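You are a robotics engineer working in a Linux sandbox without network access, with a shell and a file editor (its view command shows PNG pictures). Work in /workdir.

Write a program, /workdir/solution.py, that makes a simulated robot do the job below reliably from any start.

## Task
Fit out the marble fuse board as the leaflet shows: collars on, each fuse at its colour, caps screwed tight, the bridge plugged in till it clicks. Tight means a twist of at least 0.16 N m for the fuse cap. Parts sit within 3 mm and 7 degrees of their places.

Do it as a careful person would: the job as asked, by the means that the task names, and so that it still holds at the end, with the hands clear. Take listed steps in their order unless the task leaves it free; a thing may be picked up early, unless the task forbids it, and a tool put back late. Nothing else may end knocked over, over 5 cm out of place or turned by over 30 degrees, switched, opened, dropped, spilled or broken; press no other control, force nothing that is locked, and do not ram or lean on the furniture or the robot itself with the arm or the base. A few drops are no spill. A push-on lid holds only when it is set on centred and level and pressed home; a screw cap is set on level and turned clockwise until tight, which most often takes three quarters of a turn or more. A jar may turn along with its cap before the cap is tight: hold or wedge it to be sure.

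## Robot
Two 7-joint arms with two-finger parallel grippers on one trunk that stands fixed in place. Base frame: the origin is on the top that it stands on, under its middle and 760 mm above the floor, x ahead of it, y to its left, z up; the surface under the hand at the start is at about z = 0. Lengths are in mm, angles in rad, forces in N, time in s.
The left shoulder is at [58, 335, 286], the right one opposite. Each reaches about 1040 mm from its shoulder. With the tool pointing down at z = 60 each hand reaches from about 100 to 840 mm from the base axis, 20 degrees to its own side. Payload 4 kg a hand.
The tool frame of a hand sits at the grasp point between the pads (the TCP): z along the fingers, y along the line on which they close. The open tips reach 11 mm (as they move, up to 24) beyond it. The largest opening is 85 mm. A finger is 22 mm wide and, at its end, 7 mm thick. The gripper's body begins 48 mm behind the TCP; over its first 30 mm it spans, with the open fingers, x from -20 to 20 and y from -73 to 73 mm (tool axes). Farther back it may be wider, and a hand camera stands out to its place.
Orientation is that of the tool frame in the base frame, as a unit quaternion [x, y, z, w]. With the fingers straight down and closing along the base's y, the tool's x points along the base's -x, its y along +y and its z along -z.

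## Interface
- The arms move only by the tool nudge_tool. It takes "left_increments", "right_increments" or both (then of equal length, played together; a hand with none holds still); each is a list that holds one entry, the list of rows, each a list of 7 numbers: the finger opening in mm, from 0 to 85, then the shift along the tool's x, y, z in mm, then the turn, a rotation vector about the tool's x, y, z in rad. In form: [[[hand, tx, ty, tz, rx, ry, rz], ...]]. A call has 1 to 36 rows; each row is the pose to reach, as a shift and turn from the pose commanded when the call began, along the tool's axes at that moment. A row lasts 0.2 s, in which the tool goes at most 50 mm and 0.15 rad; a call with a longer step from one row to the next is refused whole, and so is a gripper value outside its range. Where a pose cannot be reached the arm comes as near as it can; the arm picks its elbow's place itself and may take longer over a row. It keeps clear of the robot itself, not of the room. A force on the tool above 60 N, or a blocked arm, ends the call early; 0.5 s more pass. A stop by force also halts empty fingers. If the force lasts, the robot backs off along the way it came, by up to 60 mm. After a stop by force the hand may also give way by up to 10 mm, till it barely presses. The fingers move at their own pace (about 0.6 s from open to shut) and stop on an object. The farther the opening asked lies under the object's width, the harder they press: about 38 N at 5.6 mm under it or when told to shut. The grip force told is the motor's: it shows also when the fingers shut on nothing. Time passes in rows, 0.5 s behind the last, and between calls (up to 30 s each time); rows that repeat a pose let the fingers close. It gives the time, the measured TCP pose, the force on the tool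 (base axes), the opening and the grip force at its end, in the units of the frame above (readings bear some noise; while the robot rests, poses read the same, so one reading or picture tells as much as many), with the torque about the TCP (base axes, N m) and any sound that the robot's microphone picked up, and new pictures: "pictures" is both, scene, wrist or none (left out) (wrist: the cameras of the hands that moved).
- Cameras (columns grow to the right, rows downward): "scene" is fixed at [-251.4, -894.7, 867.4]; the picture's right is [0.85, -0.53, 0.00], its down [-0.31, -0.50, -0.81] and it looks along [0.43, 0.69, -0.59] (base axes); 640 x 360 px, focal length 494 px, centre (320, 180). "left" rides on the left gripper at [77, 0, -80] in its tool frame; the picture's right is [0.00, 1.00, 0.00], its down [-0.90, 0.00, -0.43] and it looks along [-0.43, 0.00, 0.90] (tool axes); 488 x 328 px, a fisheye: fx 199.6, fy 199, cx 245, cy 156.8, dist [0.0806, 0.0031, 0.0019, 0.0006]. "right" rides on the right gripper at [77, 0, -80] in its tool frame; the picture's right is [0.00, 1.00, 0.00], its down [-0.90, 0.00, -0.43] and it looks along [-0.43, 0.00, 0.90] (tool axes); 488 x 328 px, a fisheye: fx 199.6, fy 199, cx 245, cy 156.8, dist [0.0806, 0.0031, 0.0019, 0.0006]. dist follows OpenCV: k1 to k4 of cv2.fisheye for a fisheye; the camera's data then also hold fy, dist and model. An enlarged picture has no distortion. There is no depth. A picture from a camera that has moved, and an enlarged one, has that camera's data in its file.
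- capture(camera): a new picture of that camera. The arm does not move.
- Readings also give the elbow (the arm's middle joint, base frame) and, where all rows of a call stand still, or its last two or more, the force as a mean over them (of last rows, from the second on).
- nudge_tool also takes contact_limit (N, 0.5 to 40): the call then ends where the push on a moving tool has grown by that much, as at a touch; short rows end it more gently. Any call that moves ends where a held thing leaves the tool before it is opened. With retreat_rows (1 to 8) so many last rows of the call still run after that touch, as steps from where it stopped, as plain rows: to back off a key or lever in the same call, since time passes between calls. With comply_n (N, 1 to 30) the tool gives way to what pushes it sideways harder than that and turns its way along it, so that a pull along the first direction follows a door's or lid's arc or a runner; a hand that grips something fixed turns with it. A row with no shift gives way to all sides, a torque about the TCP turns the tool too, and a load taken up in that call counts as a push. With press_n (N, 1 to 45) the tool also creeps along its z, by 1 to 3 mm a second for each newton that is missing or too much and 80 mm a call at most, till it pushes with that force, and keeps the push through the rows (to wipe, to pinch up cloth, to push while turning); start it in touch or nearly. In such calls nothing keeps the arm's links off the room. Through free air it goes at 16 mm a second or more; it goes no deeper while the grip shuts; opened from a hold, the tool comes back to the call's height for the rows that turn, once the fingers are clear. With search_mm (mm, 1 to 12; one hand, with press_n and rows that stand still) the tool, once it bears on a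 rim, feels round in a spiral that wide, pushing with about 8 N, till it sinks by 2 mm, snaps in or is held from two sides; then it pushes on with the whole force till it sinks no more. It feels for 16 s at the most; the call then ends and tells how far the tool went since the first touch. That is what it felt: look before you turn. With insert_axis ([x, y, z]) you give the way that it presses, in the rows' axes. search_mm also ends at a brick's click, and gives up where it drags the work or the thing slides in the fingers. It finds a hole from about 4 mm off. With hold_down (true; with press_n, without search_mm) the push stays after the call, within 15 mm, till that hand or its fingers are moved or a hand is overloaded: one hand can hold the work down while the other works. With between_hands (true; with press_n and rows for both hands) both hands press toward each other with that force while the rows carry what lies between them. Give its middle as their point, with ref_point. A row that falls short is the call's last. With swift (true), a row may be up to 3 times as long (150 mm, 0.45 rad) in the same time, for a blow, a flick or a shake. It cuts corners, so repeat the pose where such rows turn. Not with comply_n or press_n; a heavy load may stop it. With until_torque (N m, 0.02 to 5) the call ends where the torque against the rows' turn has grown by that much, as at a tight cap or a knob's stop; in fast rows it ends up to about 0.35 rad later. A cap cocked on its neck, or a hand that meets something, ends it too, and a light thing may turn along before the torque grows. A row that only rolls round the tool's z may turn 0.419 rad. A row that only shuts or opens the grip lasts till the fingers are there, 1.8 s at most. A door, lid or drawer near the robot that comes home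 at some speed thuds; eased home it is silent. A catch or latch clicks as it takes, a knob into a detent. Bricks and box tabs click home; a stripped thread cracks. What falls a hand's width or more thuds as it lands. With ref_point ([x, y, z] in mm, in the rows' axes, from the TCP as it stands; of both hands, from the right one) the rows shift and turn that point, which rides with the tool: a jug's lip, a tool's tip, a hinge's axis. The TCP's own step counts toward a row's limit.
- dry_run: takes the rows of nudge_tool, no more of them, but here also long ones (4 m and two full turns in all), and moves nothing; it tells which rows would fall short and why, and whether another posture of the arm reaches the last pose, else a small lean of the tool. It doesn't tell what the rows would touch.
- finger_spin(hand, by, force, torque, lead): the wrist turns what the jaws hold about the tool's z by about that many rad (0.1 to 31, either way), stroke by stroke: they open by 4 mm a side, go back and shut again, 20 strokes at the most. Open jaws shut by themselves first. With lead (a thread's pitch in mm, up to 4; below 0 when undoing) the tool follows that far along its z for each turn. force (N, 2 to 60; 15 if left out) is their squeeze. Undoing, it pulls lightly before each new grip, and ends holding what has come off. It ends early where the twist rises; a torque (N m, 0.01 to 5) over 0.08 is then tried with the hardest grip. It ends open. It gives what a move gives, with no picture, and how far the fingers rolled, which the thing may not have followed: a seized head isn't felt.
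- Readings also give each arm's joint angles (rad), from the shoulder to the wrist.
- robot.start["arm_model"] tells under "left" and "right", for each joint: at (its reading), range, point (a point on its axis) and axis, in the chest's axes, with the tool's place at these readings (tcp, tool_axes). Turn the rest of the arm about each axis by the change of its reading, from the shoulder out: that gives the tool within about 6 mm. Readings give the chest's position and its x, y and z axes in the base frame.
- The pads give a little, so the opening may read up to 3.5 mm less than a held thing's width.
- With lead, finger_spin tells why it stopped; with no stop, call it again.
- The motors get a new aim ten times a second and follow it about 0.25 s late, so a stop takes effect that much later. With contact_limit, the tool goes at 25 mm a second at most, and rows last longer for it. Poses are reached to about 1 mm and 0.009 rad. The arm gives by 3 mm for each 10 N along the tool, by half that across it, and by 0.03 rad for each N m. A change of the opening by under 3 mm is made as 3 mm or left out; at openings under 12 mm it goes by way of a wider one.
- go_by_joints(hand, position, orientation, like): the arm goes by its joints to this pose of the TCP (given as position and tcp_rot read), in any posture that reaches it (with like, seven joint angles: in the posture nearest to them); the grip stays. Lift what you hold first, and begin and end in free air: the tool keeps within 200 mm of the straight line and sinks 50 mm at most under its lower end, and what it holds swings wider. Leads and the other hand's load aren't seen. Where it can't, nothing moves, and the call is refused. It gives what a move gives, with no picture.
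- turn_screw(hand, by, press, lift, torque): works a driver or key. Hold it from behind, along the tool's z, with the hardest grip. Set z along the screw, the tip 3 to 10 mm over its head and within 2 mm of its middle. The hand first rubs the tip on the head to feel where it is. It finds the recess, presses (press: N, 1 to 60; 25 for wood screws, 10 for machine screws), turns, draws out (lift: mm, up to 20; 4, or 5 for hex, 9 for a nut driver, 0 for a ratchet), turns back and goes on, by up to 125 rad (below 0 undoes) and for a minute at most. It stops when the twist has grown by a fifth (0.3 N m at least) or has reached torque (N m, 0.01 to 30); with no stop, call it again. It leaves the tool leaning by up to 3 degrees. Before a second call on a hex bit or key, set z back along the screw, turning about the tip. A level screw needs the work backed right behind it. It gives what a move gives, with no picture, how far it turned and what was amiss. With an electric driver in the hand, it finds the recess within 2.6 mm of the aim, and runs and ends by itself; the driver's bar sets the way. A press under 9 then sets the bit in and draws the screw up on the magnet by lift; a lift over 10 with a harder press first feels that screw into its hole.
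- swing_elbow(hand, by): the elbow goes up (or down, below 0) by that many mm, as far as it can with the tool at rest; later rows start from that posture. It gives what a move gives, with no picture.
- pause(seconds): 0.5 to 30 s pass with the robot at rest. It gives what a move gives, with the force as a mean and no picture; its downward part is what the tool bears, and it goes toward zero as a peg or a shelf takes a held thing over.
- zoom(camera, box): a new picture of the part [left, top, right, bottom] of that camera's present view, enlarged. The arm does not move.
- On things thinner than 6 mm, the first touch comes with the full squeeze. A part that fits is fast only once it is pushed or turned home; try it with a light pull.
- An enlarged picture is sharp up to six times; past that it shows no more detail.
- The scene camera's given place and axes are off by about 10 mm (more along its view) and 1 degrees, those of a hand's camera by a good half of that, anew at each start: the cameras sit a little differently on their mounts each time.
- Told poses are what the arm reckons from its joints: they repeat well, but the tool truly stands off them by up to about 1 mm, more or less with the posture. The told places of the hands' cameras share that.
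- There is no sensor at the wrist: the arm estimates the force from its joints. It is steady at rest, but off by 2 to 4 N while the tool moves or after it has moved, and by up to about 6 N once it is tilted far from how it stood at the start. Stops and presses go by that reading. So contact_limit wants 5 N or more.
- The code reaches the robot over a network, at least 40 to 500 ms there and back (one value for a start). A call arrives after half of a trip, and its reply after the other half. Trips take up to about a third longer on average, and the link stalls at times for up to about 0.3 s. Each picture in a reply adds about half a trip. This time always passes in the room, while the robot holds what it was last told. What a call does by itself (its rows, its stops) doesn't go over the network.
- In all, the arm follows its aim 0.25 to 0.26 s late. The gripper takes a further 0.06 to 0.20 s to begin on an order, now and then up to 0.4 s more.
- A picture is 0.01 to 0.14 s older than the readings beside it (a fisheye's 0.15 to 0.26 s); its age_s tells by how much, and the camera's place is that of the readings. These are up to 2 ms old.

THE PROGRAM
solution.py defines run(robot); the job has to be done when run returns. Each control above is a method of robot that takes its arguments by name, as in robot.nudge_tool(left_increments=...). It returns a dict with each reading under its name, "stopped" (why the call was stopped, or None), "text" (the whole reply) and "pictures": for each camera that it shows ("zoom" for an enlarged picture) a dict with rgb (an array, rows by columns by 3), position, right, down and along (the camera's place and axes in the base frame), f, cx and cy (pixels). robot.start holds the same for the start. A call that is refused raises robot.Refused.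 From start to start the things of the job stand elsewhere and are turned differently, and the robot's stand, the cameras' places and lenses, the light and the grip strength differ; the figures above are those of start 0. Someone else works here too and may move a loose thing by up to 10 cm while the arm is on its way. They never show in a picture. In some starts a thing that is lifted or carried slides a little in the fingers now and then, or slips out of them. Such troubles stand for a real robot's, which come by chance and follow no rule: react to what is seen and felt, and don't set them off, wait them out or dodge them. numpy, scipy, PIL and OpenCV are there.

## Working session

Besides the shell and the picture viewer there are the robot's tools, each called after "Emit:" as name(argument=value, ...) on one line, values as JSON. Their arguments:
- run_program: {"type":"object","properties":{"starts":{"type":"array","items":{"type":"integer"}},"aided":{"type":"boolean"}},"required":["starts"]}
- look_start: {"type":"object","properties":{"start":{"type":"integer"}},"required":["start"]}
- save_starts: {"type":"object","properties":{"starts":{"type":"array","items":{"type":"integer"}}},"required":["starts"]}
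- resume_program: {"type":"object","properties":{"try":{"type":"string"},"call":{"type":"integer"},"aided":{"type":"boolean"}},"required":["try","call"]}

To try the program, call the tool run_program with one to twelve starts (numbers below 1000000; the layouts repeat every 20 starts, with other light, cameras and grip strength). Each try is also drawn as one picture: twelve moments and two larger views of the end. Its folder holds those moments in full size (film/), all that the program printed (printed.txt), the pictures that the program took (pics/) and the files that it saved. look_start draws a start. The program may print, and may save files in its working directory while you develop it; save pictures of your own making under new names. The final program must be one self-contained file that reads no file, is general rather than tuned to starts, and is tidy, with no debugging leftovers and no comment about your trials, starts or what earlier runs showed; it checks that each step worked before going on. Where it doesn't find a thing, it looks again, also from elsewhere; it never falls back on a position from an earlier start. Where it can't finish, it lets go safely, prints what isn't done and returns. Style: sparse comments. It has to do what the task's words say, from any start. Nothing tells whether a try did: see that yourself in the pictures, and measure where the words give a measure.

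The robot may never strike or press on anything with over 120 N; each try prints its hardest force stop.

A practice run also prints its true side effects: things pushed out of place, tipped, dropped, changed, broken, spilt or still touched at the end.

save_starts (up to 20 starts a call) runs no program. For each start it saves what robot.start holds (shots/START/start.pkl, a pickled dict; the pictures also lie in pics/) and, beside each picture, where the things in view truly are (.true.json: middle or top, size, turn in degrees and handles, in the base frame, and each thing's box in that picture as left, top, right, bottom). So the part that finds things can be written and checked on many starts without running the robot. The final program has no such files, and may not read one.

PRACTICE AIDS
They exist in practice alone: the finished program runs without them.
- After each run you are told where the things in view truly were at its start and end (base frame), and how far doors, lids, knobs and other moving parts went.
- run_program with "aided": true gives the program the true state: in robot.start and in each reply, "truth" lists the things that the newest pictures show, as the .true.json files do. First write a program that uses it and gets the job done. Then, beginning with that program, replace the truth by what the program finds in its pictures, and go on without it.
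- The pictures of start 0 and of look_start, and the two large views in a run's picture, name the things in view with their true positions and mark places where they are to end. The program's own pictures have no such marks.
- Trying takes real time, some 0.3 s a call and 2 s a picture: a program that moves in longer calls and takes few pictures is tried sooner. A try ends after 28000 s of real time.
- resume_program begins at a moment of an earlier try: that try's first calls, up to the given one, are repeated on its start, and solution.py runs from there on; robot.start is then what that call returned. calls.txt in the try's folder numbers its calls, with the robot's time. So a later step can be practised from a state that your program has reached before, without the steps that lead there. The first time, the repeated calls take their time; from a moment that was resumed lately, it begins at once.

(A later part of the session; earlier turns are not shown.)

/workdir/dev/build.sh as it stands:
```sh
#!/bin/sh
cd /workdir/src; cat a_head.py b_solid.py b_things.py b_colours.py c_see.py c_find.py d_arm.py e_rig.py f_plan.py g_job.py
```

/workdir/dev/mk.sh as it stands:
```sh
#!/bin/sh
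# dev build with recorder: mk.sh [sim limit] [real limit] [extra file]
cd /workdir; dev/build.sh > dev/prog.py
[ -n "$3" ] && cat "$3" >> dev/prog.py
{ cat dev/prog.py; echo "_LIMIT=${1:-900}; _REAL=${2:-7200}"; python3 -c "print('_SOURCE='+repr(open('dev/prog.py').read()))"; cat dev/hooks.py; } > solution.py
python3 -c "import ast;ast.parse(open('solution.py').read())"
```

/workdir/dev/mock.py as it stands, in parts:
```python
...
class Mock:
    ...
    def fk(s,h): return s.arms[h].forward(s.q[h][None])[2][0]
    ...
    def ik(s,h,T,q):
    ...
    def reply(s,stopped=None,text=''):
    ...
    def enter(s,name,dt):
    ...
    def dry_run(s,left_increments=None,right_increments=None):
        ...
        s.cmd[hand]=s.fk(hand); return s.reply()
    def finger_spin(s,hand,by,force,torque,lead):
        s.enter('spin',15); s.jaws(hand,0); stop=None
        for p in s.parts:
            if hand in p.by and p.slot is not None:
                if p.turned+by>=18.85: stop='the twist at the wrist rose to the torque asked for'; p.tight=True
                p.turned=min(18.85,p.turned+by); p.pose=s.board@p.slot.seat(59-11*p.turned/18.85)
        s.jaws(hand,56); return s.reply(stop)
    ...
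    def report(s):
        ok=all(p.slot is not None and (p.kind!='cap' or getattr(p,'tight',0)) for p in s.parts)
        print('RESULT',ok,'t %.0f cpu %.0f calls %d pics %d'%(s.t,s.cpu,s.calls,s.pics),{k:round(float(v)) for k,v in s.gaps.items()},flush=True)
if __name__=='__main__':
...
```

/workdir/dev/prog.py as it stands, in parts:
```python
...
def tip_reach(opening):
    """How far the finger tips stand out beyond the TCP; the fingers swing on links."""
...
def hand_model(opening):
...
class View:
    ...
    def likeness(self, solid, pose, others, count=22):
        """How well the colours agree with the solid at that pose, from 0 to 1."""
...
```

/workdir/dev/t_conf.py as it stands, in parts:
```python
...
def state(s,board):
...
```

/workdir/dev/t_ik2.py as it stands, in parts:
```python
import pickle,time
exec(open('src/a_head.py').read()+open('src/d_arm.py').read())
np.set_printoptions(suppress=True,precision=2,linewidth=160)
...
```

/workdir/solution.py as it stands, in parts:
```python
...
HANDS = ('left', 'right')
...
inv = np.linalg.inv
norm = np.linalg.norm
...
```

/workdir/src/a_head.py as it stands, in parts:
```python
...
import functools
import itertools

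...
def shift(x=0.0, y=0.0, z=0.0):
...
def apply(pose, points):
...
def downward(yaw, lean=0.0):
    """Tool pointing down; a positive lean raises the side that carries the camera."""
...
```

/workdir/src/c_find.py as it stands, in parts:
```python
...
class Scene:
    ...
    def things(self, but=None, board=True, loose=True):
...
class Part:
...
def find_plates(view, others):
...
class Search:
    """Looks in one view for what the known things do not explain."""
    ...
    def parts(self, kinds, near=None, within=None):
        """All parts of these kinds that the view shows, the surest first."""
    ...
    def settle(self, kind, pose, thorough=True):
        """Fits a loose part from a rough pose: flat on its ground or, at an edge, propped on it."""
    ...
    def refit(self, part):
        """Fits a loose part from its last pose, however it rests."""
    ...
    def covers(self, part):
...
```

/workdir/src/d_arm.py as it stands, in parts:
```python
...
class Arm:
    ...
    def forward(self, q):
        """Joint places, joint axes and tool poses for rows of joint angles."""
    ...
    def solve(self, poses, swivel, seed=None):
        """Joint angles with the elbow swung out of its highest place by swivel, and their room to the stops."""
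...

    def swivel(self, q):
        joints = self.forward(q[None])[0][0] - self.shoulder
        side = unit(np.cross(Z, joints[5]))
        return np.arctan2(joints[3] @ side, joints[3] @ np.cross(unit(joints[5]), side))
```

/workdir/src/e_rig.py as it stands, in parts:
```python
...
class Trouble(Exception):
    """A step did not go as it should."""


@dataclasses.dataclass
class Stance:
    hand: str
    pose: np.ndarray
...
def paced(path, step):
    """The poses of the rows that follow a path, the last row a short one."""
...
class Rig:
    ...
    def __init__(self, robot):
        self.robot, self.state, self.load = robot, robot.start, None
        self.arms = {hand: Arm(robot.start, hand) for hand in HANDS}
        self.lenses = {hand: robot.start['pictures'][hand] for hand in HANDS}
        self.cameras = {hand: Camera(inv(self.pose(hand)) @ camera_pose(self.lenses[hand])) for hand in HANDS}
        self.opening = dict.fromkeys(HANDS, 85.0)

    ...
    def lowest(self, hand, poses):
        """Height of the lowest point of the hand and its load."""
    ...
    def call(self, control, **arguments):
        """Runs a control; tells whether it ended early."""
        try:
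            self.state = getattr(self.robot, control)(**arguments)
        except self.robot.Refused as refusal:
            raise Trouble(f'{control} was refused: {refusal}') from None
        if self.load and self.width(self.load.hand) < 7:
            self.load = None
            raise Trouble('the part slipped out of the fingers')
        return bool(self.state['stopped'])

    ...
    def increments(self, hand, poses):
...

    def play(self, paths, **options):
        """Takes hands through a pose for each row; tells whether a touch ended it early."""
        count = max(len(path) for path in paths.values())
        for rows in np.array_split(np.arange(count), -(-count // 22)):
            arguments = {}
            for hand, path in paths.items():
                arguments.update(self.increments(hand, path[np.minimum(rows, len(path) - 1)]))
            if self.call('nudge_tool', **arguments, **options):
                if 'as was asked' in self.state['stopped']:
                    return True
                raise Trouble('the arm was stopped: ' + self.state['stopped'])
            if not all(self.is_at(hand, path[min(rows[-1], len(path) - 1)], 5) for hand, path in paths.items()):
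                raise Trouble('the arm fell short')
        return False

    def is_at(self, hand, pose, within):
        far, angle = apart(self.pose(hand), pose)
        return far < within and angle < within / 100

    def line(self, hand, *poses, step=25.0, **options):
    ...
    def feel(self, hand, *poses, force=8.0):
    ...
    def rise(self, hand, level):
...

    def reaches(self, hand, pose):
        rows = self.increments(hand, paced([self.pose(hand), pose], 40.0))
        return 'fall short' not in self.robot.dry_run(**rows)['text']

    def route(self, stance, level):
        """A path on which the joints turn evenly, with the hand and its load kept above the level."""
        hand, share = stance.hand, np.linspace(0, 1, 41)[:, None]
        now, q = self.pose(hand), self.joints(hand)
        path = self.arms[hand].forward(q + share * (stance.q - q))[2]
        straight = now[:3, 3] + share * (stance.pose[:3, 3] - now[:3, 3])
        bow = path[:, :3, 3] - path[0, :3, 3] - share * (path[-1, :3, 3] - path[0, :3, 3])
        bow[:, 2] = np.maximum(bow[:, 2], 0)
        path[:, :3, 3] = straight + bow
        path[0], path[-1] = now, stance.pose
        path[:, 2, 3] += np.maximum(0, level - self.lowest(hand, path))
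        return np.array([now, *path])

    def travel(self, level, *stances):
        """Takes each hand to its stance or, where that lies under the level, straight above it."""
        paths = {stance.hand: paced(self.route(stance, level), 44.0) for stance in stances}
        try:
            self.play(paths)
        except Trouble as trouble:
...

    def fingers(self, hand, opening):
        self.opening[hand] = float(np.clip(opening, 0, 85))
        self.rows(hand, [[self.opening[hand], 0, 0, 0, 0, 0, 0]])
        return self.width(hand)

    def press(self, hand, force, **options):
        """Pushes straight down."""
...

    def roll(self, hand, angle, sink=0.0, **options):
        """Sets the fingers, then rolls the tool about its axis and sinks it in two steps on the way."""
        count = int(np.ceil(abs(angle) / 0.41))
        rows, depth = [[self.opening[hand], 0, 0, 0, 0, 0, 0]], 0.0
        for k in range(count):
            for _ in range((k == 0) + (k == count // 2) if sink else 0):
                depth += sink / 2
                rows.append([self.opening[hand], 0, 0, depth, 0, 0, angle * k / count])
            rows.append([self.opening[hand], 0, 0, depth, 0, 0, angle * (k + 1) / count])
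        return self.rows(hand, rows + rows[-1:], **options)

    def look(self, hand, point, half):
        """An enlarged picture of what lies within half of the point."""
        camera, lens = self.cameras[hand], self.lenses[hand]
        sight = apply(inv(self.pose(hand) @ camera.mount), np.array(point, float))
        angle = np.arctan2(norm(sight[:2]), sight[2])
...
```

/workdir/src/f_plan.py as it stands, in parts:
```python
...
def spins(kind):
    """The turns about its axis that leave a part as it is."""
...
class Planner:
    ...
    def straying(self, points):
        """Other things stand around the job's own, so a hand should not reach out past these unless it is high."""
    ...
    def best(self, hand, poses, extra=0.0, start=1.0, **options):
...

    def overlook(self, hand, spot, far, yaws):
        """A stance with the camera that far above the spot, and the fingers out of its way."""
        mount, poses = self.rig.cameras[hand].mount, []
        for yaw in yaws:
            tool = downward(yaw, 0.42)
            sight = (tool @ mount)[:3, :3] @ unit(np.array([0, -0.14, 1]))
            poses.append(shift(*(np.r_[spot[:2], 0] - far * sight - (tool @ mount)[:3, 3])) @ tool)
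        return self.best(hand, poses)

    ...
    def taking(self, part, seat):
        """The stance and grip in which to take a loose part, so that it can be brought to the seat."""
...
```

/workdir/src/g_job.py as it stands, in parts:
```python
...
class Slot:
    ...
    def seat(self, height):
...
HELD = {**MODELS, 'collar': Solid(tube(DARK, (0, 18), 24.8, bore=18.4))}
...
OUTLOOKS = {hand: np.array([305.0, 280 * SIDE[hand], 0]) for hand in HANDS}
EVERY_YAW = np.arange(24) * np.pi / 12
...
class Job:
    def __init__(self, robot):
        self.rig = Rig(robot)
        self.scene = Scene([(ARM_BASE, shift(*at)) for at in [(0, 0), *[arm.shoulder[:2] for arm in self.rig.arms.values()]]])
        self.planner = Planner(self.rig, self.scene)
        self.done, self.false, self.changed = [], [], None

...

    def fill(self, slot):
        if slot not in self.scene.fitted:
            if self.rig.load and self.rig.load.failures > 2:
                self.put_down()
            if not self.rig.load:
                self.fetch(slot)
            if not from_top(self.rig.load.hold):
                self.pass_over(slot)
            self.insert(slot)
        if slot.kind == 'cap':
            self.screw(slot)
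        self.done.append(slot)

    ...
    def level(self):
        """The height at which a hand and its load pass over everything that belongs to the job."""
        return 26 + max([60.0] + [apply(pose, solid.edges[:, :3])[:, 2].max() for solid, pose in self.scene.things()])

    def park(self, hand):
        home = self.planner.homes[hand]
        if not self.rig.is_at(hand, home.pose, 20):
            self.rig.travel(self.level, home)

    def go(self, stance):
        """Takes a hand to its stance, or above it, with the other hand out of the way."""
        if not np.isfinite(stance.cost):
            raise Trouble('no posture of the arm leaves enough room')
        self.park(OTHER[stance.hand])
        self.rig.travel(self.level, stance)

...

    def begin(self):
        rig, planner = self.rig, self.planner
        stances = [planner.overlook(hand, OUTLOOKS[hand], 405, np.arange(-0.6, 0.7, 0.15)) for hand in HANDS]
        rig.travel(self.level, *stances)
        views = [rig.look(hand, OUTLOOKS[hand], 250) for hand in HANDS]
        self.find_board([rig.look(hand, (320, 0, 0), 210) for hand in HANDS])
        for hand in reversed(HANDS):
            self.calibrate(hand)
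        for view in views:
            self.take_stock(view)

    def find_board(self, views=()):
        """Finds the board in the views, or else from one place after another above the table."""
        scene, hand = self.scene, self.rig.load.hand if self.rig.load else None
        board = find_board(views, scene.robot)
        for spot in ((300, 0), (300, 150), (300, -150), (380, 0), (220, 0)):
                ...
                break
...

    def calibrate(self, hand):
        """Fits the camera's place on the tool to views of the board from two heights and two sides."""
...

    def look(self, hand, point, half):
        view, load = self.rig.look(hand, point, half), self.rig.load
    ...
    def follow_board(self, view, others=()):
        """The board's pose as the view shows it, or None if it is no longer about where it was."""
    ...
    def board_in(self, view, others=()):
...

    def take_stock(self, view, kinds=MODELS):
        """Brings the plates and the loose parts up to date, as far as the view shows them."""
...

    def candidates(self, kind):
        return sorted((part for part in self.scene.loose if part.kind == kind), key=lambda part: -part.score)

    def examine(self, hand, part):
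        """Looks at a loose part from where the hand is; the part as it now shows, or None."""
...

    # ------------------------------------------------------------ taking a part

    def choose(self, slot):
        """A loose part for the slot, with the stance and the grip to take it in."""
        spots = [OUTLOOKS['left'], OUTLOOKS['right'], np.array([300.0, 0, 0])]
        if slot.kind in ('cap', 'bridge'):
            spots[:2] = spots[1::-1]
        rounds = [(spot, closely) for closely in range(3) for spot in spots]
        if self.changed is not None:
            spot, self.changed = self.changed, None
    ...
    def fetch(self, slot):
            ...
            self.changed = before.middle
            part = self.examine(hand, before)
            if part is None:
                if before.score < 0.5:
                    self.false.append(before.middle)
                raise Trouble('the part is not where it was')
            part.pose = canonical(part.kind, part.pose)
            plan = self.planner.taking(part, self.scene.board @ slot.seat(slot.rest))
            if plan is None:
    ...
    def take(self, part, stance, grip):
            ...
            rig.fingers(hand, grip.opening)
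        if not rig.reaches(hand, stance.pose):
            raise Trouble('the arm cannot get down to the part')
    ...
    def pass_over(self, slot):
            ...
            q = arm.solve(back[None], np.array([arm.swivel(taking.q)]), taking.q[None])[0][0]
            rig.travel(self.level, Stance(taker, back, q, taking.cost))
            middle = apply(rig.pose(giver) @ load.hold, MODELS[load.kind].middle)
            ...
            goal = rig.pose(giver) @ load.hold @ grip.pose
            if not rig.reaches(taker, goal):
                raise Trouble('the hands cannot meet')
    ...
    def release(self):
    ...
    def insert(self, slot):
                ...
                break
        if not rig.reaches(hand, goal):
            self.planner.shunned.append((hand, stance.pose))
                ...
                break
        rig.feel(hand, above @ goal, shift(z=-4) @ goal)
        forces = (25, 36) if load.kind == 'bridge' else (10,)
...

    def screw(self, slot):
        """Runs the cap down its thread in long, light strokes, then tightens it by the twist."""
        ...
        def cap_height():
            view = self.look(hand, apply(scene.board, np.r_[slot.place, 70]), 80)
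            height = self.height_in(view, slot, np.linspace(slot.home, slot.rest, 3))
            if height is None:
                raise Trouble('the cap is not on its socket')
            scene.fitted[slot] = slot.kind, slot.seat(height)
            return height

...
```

```bash
cd /workdir && python3 - <<'E'
import re
def sub(path, pairs):
    s=open(path).read()
    for a,b in pairs:
        assert s.count(a)==1,(path,a,s.count(a))
        s=s.replace(a,b)
    open(path,'w').write(s)
def cut(s,a,b):
    i=s.index(a); j=s.index(b,i); return s[i:j]

s=open('src/e_rig.py').read()
sub('src/e_rig.py',[
(cut(s,"    def play(self","    def is_at"),'''    def mind_elbow(self, hand):
        """Rolling the tool drags the elbow down sideways; this swings it back up."""
        arm, q = self.arms[hand], self.joints(hand)
        if abs(arm.swivel(q)) > 0.8:
            self.call('swing_elbow', hand=hand, by=round(arm.elbow_rise(q, 0.4)))

    def play(self, paths, **options):
        """Takes hands through a pose for each row; tells whether a touch ended it early."""
        count = max(len(path) for path in paths.values())
        for rows in np.array_split(np.arange(count), -(-count // 17)):
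            arguments = {}
            for hand, path in paths.items():
                if len(rows) > 7:
                    self.mind_elbow(hand)
                arguments.update(self.increments(hand, path[np.minimum(rows, len(path) - 1)]))
            if self.call('nudge_tool', **arguments, **options):
                if 'as was asked' in self.state['stopped']:
                    return True
                self.knocks += 1
                raise Trouble('the arm was stopped: ' + self.state['stopped'])
            if not all(self.is_at(hand, path[min(rows[-1], len(path) - 1)], 7) for hand, path in paths.items()):
                raise FellShort('the arm fell short')
        return False

'''),
(cut(s,"    def reaches(self","    def fingers"),'''    def reaches(self, stance, pose):
        """Whether the hand can go straight to the pose, if need be after taking the posture of the stance."""
        def in_reach():
            rows = self.increments(stance.hand, paced([self.pose(stance.hand), pose], 40.0))
            return 'fall short' not in self.robot.dry_run(**rows)['text']

        if in_reach():
            return True
        self.repose(stance, self.pose(stance.hand))
        return in_reach()

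    def repose(self, stance, goal):
        """Goes by the joints, in stages, to the goal in the posture of the stance."""
        hand, arm = stance.hand, self.arms[stance.hand]
        now, wanted = arm.swivel(self.joints(hand)), arm.swivel(stance.q)
        for swivel in np.linspace(now, wanted, 2 + int(abs(wanted - now) / 0.6))[1:]:
            like = arm.solve(goal[None], np.array([swivel]), stance.q[None])[0][0]
            if self.call('go_by_joints', hand=hand, position=goal[:3, 3].tolist(), like=like.tolist(),
                         orientation=Rotation.from_matrix(goal[:3, :3]).as_quat().tolist()) or not self.is_at(hand, goal, 7):
                raise Trouble('the arm did not get to its place')

'''),
('''    """A step did not go as it should."""
''','''    """A step did not go as it should."""


class FellShort(Trouble):
    """An arm could not follow its rows."""
'''),
("self.robot, self.state, self.load = robot, robot.start, None","self.robot, self.state, self.load = robot, robot.start, None\n        self.knocks = self.snaps = 0"),
("        if self.load and self.width(self.load.hand) < 7:","        self.snaps += 'snap' in self.state['text'] or 'click' in self.state['text']\n        if self.load and self.width(self.load.hand) < 7:"),
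(cut(s,"    def roll(self","    def look(self"),'''    def roll(self, hand, angle, sink=0.0, **options):
        """Sets the fingers, then rolls the tool about its axis while it sinks; tells whether that ended early."""
        count = int(np.ceil(abs(angle) / 0.41))
        for steps in np.array_split(np.arange(count), -(-count // 7)):
            self.mind_elbow(hand)
            depths = sink / count * len(steps) * np.array([0.0, 1.0])
            opening, angles = self.opening[hand], angle / count * np.arange(len(steps) + 1)
            first, second = np.array_split(angles, 2)
            rows = [[opening, 0, 0, depths[0], 0, 0, a] for a in first]
            rows += [[opening, 0, 0, depths[1], 0, 0, a] for a in (first[-1], *second, angles[-1])]
            if self.rows(hand, rows, **options):
                return True
        return False

'''),
])
sub('src/d_arm.py',[("    def swivel(self, q):",'''    def elbow_rise(self, q, swivel):
        """How much higher the elbow is at that swivel."""
        joints, _, tool = self.forward(q[None])
        raised = self.solve(tool, np.sign([self.swivel(q)]) * swivel, q[None])[0]
        return self.forward(raised)[0][0, 3, 2] - joints[0, 3, 2]

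    def swivel(self, q):''')])
sub('src/f_plan.py',[("    def overlook(self",'''    def route(self, stance, level):
        """A path on which the joints turn about evenly, with the hand and its load kept above the level."""
        rig, hand, share = self.rig, stance.hand, np.linspace(0, 1, 41)[:, None]
        now, q = rig.pose(hand), rig.joints(hand)
        path = rig.arms[hand].forward(q + share * (stance.q - q))[2]
        straight = now[:3, 3] + share * (stance.pose[:3, 3] - now[:3, 3])
        bow = path[:, :3, 3] - path[0, :3, 3] - share * (path[-1, :3, 3] - path[0, :3, 3])
        bow[:, 2] = np.maximum(bow[:, 2], 0)
        path[0], path[-1] = now, stance.pose
        for width in (1.0, 0.7, 0.4, 0.1):
            path[:, :3, 3] = straight + width * bow
            path[:, 2, 3] += np.maximum(0, level - rig.lowest(hand, path))
            stray = self.straying(apply(path, hand_model(85).edges[::7, :3]))
            if stray.max() < max(stray[0], stray[-1]) + 0.5:
                break
        return np.array([now, *path])

    def overlook(self''')])

s=open('src/g_job.py').read()
sub('src/g_job.py',[
("self.done, self.false, self.changed = [], [], None","self.done, self.entered, self.false, self.changed = [], [], [], None"),
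('''    def fill(self, slot):
''','''    def fill(self, slot):
        if slot in self.entered and slot not in self.scene.fitted and not self.rig.load:
            self.inspect(slot)
'''),
('''        return 26 + max([60.0] + [apply(pose, solid.edges[:, :3])[:, 2].max() for solid, pose in self.scene.things()])

''','''        tops = [apply(pose, solid.edges[:, :3])[:, 2].max() for solid, pose in self.scene.things()]
        return max([60.0, *tops]) + 26 + 25 * min(self.rig.knocks, 3)

    def travel(self, *stances):
        """Takes each hand to its stance or, where that lies under the level, straight above it."""
        rig = self.rig
        paths = {stance.hand: paced(self.planner.route(stance, self.level), 44.0) for stance in stances}
        try:
            rig.play(paths)
        except FellShort:
            for stance in stances:
                goal = paths[stance.hand][-1]
                if not rig.is_at(stance.hand, goal, 7):
                    rig.rise(stance.hand, self.level + 60)
                    rig.repose(stance, shift(z=max(0, self.level + 60 - rig.lowest(stance.hand, goal))) @ goal)
                    rig.line(stance.hand, goal)

'''),
("self.rig.travel(self.level, home)","self.travel(home)"),
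("        self.rig.travel(self.level, stance)","        self.travel(stance)"),
("rig.travel(self.level, Stance(taker, back, q, taking.cost))","self.travel(Stance(taker, back, q, taking.cost))"),
("if not rig.reaches(taker, goal):","if not rig.reaches(taking, goal):"),
("if not rig.reaches(hand, stance.pose):","if not rig.reaches(stance, stance.pose):"),
("if not rig.reaches(hand, goal):","if not rig.reaches(stance, goal):"),
(cut(s,"    def begin(self","    def find_board"),'''    def begin(self):
        stances = [self.planner.overlook(hand, OUTLOOKS[hand], 405, np.arange(-0.6, 0.7, 0.15)) for hand in HANDS]
        self.travel(*stances)
        self.find_board([self.look(hand, (320, 0, 0), 210) for hand in HANDS])
        for hand in HANDS:
            self.calibrate(hand)
        self.travel(*stances)
        for hand in HANDS:
            self.take_stock(hand, OUTLOOKS[hand], 250)

'''),
(cut(s,"    def take_stock(self","    def candidates"),'''    def take_stock(self, hand, spot, half, kinds=MODELS):
        """Brings the plates and the loose parts up to date, as far as a look at the spot shows them."""
        scene, view = self.scene, self.look(hand, spot, half)
        for support, (solid, pose) in find_plates(view, [(BOARD, scene.board), *scene.robot]):
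            if support > 0.3:
                scene.plates = [p for p in scene.plates if norm((p[1] - pose)[:3, 3]) > 140] + [(solid, pose)]
        search = Search(view, scene)
        hints = search.parts([kind for kind in kinds if self.wanted(kind)])
        covered = [part for part in scene.loose if part.kind in kinds and search.covers(part)]
        hints += [part for part in covered if all(norm(part.middle - hint.middle) > 15 for hint in hints)]
        scene.loose = [part for part in scene.loose if part not in covered]
        seen = [self.examine(hand, hint, hints) for hint in hints if all(norm(hint.middle - place) > 15 for place in self.false)]
        parts, scene.loose = scene.loose + [part for part in seen if part], []
        for part in sorted(parts, key=lambda part: -part.score):
            if len(self.candidates(part.kind)) < self.wanted(part.kind) and all(norm(part.middle - p.middle) > 22 for p in scene.loose):
                scene.loose.append(part)

    def survey(self, spot, kind, closely):
        """Looks down on the spot from high up and, if the kind does not show, at the places around it one by one."""
        hand = HANDS[int(spot[1] < 0)]
        spot = np.clip([*spot[:2], 0], (200, -430, 0), (380, 430, 0))
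        yaws = EVERY_YAW[6:19] if closely > 1 else np.arange(-0.9, 1, 0.15)
        self.go(self.planner.overlook(hand, spot, 405, yaws))
        if abs(spot[1] - self.scene.board[1, 3]) < 330 and self.follow_board(self.look(hand, self.scene.board[:3, 3], 170)) is None:
            self.find_board()
            self.go(self.planner.overlook(hand, spot, 405, yaws))
        self.take_stock(hand, spot, 250)
        for x, y in itertools.product((0, -150, 150), repeat=2) if closely else ():
            if self.candidates(kind):
                return
            self.take_stock(hand, spot + (x, y, 0), 120, [kind])

'''),
(cut(s,"    def examine(self","    # ------------------------------------------------------------ taking"),'''    def examine(self, hand, part, others):
        """Looks closely at a loose part from where the hand is; the part as it now shows, or None."""
        view = self.look(hand, part.middle, 70)
        search = Search(view, self.scene, [(p.solid, p.pose) for p in others if norm(p.middle - part.middle) > 60])
        seen = [search.settle(p.kind, p.pose) for p in [part, *search.parts([part.kind], part.middle, 30)[:2]]]
        seen.append(search.refit(part))
        return max((p for p in seen if p.score > 0.4 and norm(p.middle - part.middle) < 26), key=lambda p: p.score, default=None)

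'''),
('''        spots = [OUTLOOKS['left'], OUTLOOKS['right'], np.array([300.0, 0, 0])]
        if slot.kind in ('cap', 'bridge'):
            spots[:2] = spots[1::-1]
        rounds = [(spot, closely) for closely in range(3) for spot in spots]
''','''        rounds = [(spot, closely) for closely in range(3) for spot in (*OUTLOOKS.values(), self.scene.board[:3, 3])]
'''),
('''            part = self.examine(hand, before)
''','''            self.scene.loose.remove(before)
            part = self.examine(hand, before, self.scene.loose)
'''),
('''                raise Trouble('the part is not where it was')
''','''                raise Trouble('the part is not where it was')
            self.scene.loose.append(part)
'''),
(cut(s,"        rig.feel(hand, above @ goal, shift(z=-4) @ goal)","    def screw(self"),'''        snaps = rig.snaps
        rig.feel(hand, above @ goal, shift(z=-4) @ goal)
        for force in (25, 36) if load.kind == 'bridge' else (10,):
            if rig.pose(hand)[2, 3] - goal[2, 3] > 3.5 or load.kind == 'bridge' and rig.snaps == snaps:
                rig.press(hand, force, search_mm=5)
        if rig.pose(hand)[2, 3] - goal[2, 3] > (9 if load.kind == 'bridge' else 5):
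            self.planner.shunned.append((hand, stance.pose))
            raise Trouble('the part does not go into its place')
        self.entered.append(slot)
        self.release()
        rig.rise(hand, slot.rest + MODELS[slot.kind].high[2] + 12)
        if load.kind == 'bridge' and rig.snaps == snaps:
            self.press_home(hand, slot)
        if self.height_in(hand, slot, slot.rest) is None:
            raise Trouble('the part does not show in its place')
        self.changed = None

    def press_home(self, hand, slot):
        """Pushes on the top of the bridge with shut fingers."""
        rig, top = self.rig, slot.home + MODELS[slot.kind].high[2]
        poses = self.scene.board @ slot.seat(top + tip_reach(0)) @ spins('cap') @ downward(0)
        stance = self.planner.best(hand, poses, openings=(0,))
        rig.opening[hand] = 0.0
        self.go(stance)
        rig.feel(hand, shift(z=-3) @ stance.pose)
        rig.press(hand, 45)
        proud = rig.pose(hand)[2, 3] - stance.pose[2, 3]
        rig.opening[hand] = 40.0
        rig.rise(hand, self.level)
        if proud > 3:
            raise Trouble('the bridge does not go home')

    def fit_in(self, hand, slot, heights):
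        """Looks at the slot; the score and the pose on the board of its part, as fitted from each of the heights."""
        scene, solid = self.scene, HELD[slot.kind]
        scene.fitted.pop(slot, None)
        view = self.look(hand, apply(scene.board, np.r_[slot.place, slot.rest + 10]), 80)
        board = self.board_in(view, [(solid, scene.board @ slot.seat(heights[0]))])
        others, found = scene.things(), []
        for height in heights:
            pose, support = fit(solid, board @ slot.seat(height), [view], others, (1.5, 1.5, 3, 0.03, 0.03, 0.02), reach=3.5)
            found.append((np.sqrt(support * view.likeness(solid, pose, others)), inv(board) @ pose))
        return found

    def height_in(self, hand, slot, *heights):
        """The height of the part if it stands straight in the slot, about as high as expected; it then counts as fitted."""
        found = self.fit_in(hand, slot, [*heights, slot.rest + 9, slot.rest + 15])
        score, pose = max(found[:len(heights)], key=lambda f: f[0])
        if score < max(0.54, max(s for s, _ in found) - 0.1) or pose[2, 3] > slot.rest + 4:
            return None
        if norm(pose[:2, 3] - slot.place) > 3.5 or pose[2, 2] < np.cos(0.14):
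            return None
        height = float(np.clip(pose[2, 3], slot.home, slot.rest))
        self.scene.fitted[slot] = slot.kind, slot.seat(height)
        return height

    def inspect(self, slot):
        """Looks again, from another side, at a slot over which a part was let go."""
        spot = apply(self.scene.board, np.r_[slot.place, 0])
        hand = HANDS[int(spot[1] < 0)]
        yaws = np.roll(EVERY_YAW, 8 * self.entered.count(slot))[:10]
        self.go(self.planner.best(hand, [shift(*spot[:2], 150) @ downward(yaw) for yaw in yaws]))
        self.entered.append(slot)
        if self.height_in(hand, slot, *np.unique([slot.home, (slot.home + slot.rest) / 2, slot.rest])) is None:
            score, pose = max(self.fit_in(hand, slot, slot.rest + np.array([7, 14, 21])), key=lambda f: f[0])
            if score > 0.54:
                self.scene.loose.append(Part(slot.kind, self.scene.board @ pose, score))
                self.changed = None

'''),
('''            view = self.look(hand, apply(scene.board, np.r_[slot.place, 70]), 80)
            height = self.height_in(view, slot, np.linspace(slot.home, slot.rest, 3))
            if height is None:
                raise Trouble('the cap is not on its socket')
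            scene.fitted[slot] = slot.kind, slot.seat(height)
''','''            height = self.height_in(hand, slot, *np.linspace(slot.home, slot.rest, 3))
            if height is None:
                raise Trouble('the cap is not on its socket')
'''),
])
sub('dev/mock.py',[("    def finger_spin(s",'''    def swing_elbow(s,hand,by):
        s.enter('swing',1+abs(by)/60); a=s.arms[hand]; q=s.q[hand]; sw=a.swivel(q); z=a.forward(q[None])[0][0,3,2]+by; T=s.fk(hand)
        for k in range(40):
            sw*=.93; q=a.solve(T[None],np.array([sw]),q[None])[0][0]
            if a.forward(q[None])[0][0,3,2]>z: break
        s.q[hand]=s.ik(hand,T,q)[0]; s.swings=getattr(s,'swings',0)+1; return s.reply()
    def finger_spin(s'''),("pics %d'%(s.t,s.cpu,s.calls,s.pics)","pics %d swings %d'%(s.t,s.cpu,s.calls,s.pics,getattr(s,'swings',0))")])
E
(timeout 560 python3 -u dev/mock.py "[15]" > /tmp/m1.txt 2>&1 &) ; timeout 560 python3 -u dev/mock.py "[2]" > /tmp/m2.txt 2>&1; sleep 5; cat /tmp/m1.txt /tmp/m2.txt
```

```text
=== layout 15
   [mock 427] search bridge off 0.5
The fuse board is fitted out.
RESULT True t 439 cpu 33 calls 267 pics 70 swings 0 {'leaflet': 107, 'mill': 99, 'nut': 26, 'crisper': 39, 'arms': 200, 'post': 66, '-swivel': -84}
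=== layout 2
   [mock 452] touch hand on 137.76227511348833
   [mock 491] search bridge off 2.5
The fuse board is fitted out.
RESULT True t 498 cpu 39 calls 295 pics 73 swings 3 {'leaflet': 117, 'mill': 95, 'nut': 25, 'crisper': 68, 'arms': 78, 'post': 52, '-swivel': -94, 'hands': 6}
```

```bash
cd /workdir && grep -h -i "heard\|snap\|click" runs/009_*/log.txt | cut -c1-250 | sort | uniq -c | sort -rn | head; dev/mk.sh 900 7000; wc -l solution.py; (nohup python3 -u dev/mock.py "[0,1,3,4,5,6,7,8,9,10,11,12,13,14,16,17,18,19]" > /tmp/m_all.txt 2>&1 &)
```

```text
      1      TEXT ["right joints allow a turn about the tool's z of: [1.92, -6.109]", 'the right tool went since the first touch: [-0.7, 3.0, -13.9]', 'heard: snap', 'stopped in row 3 (right hand): it sank and bears again, or is held from two sides; the comm
1890 solution.py
```

```bash
cd /workdir && sed -i "s/self.snaps += 'snap' in self.state\['text'\] or 'click' in self.state\['text'\]/self.snaps += bool(re.search('heard:.*(snap|click)', self.state['text']))/" src/e_rig.py && sed -i "s/^import itertools/import itertools\nimport re/" src/a_head.py && dev/mk.sh 900 7000; grep -n "snaps +=" solution.py | cut -c1-200 | head -1
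```

```text
928:        self.snaps += bool(re.search('heard:.*(snap|click)', self.state['text']))
```

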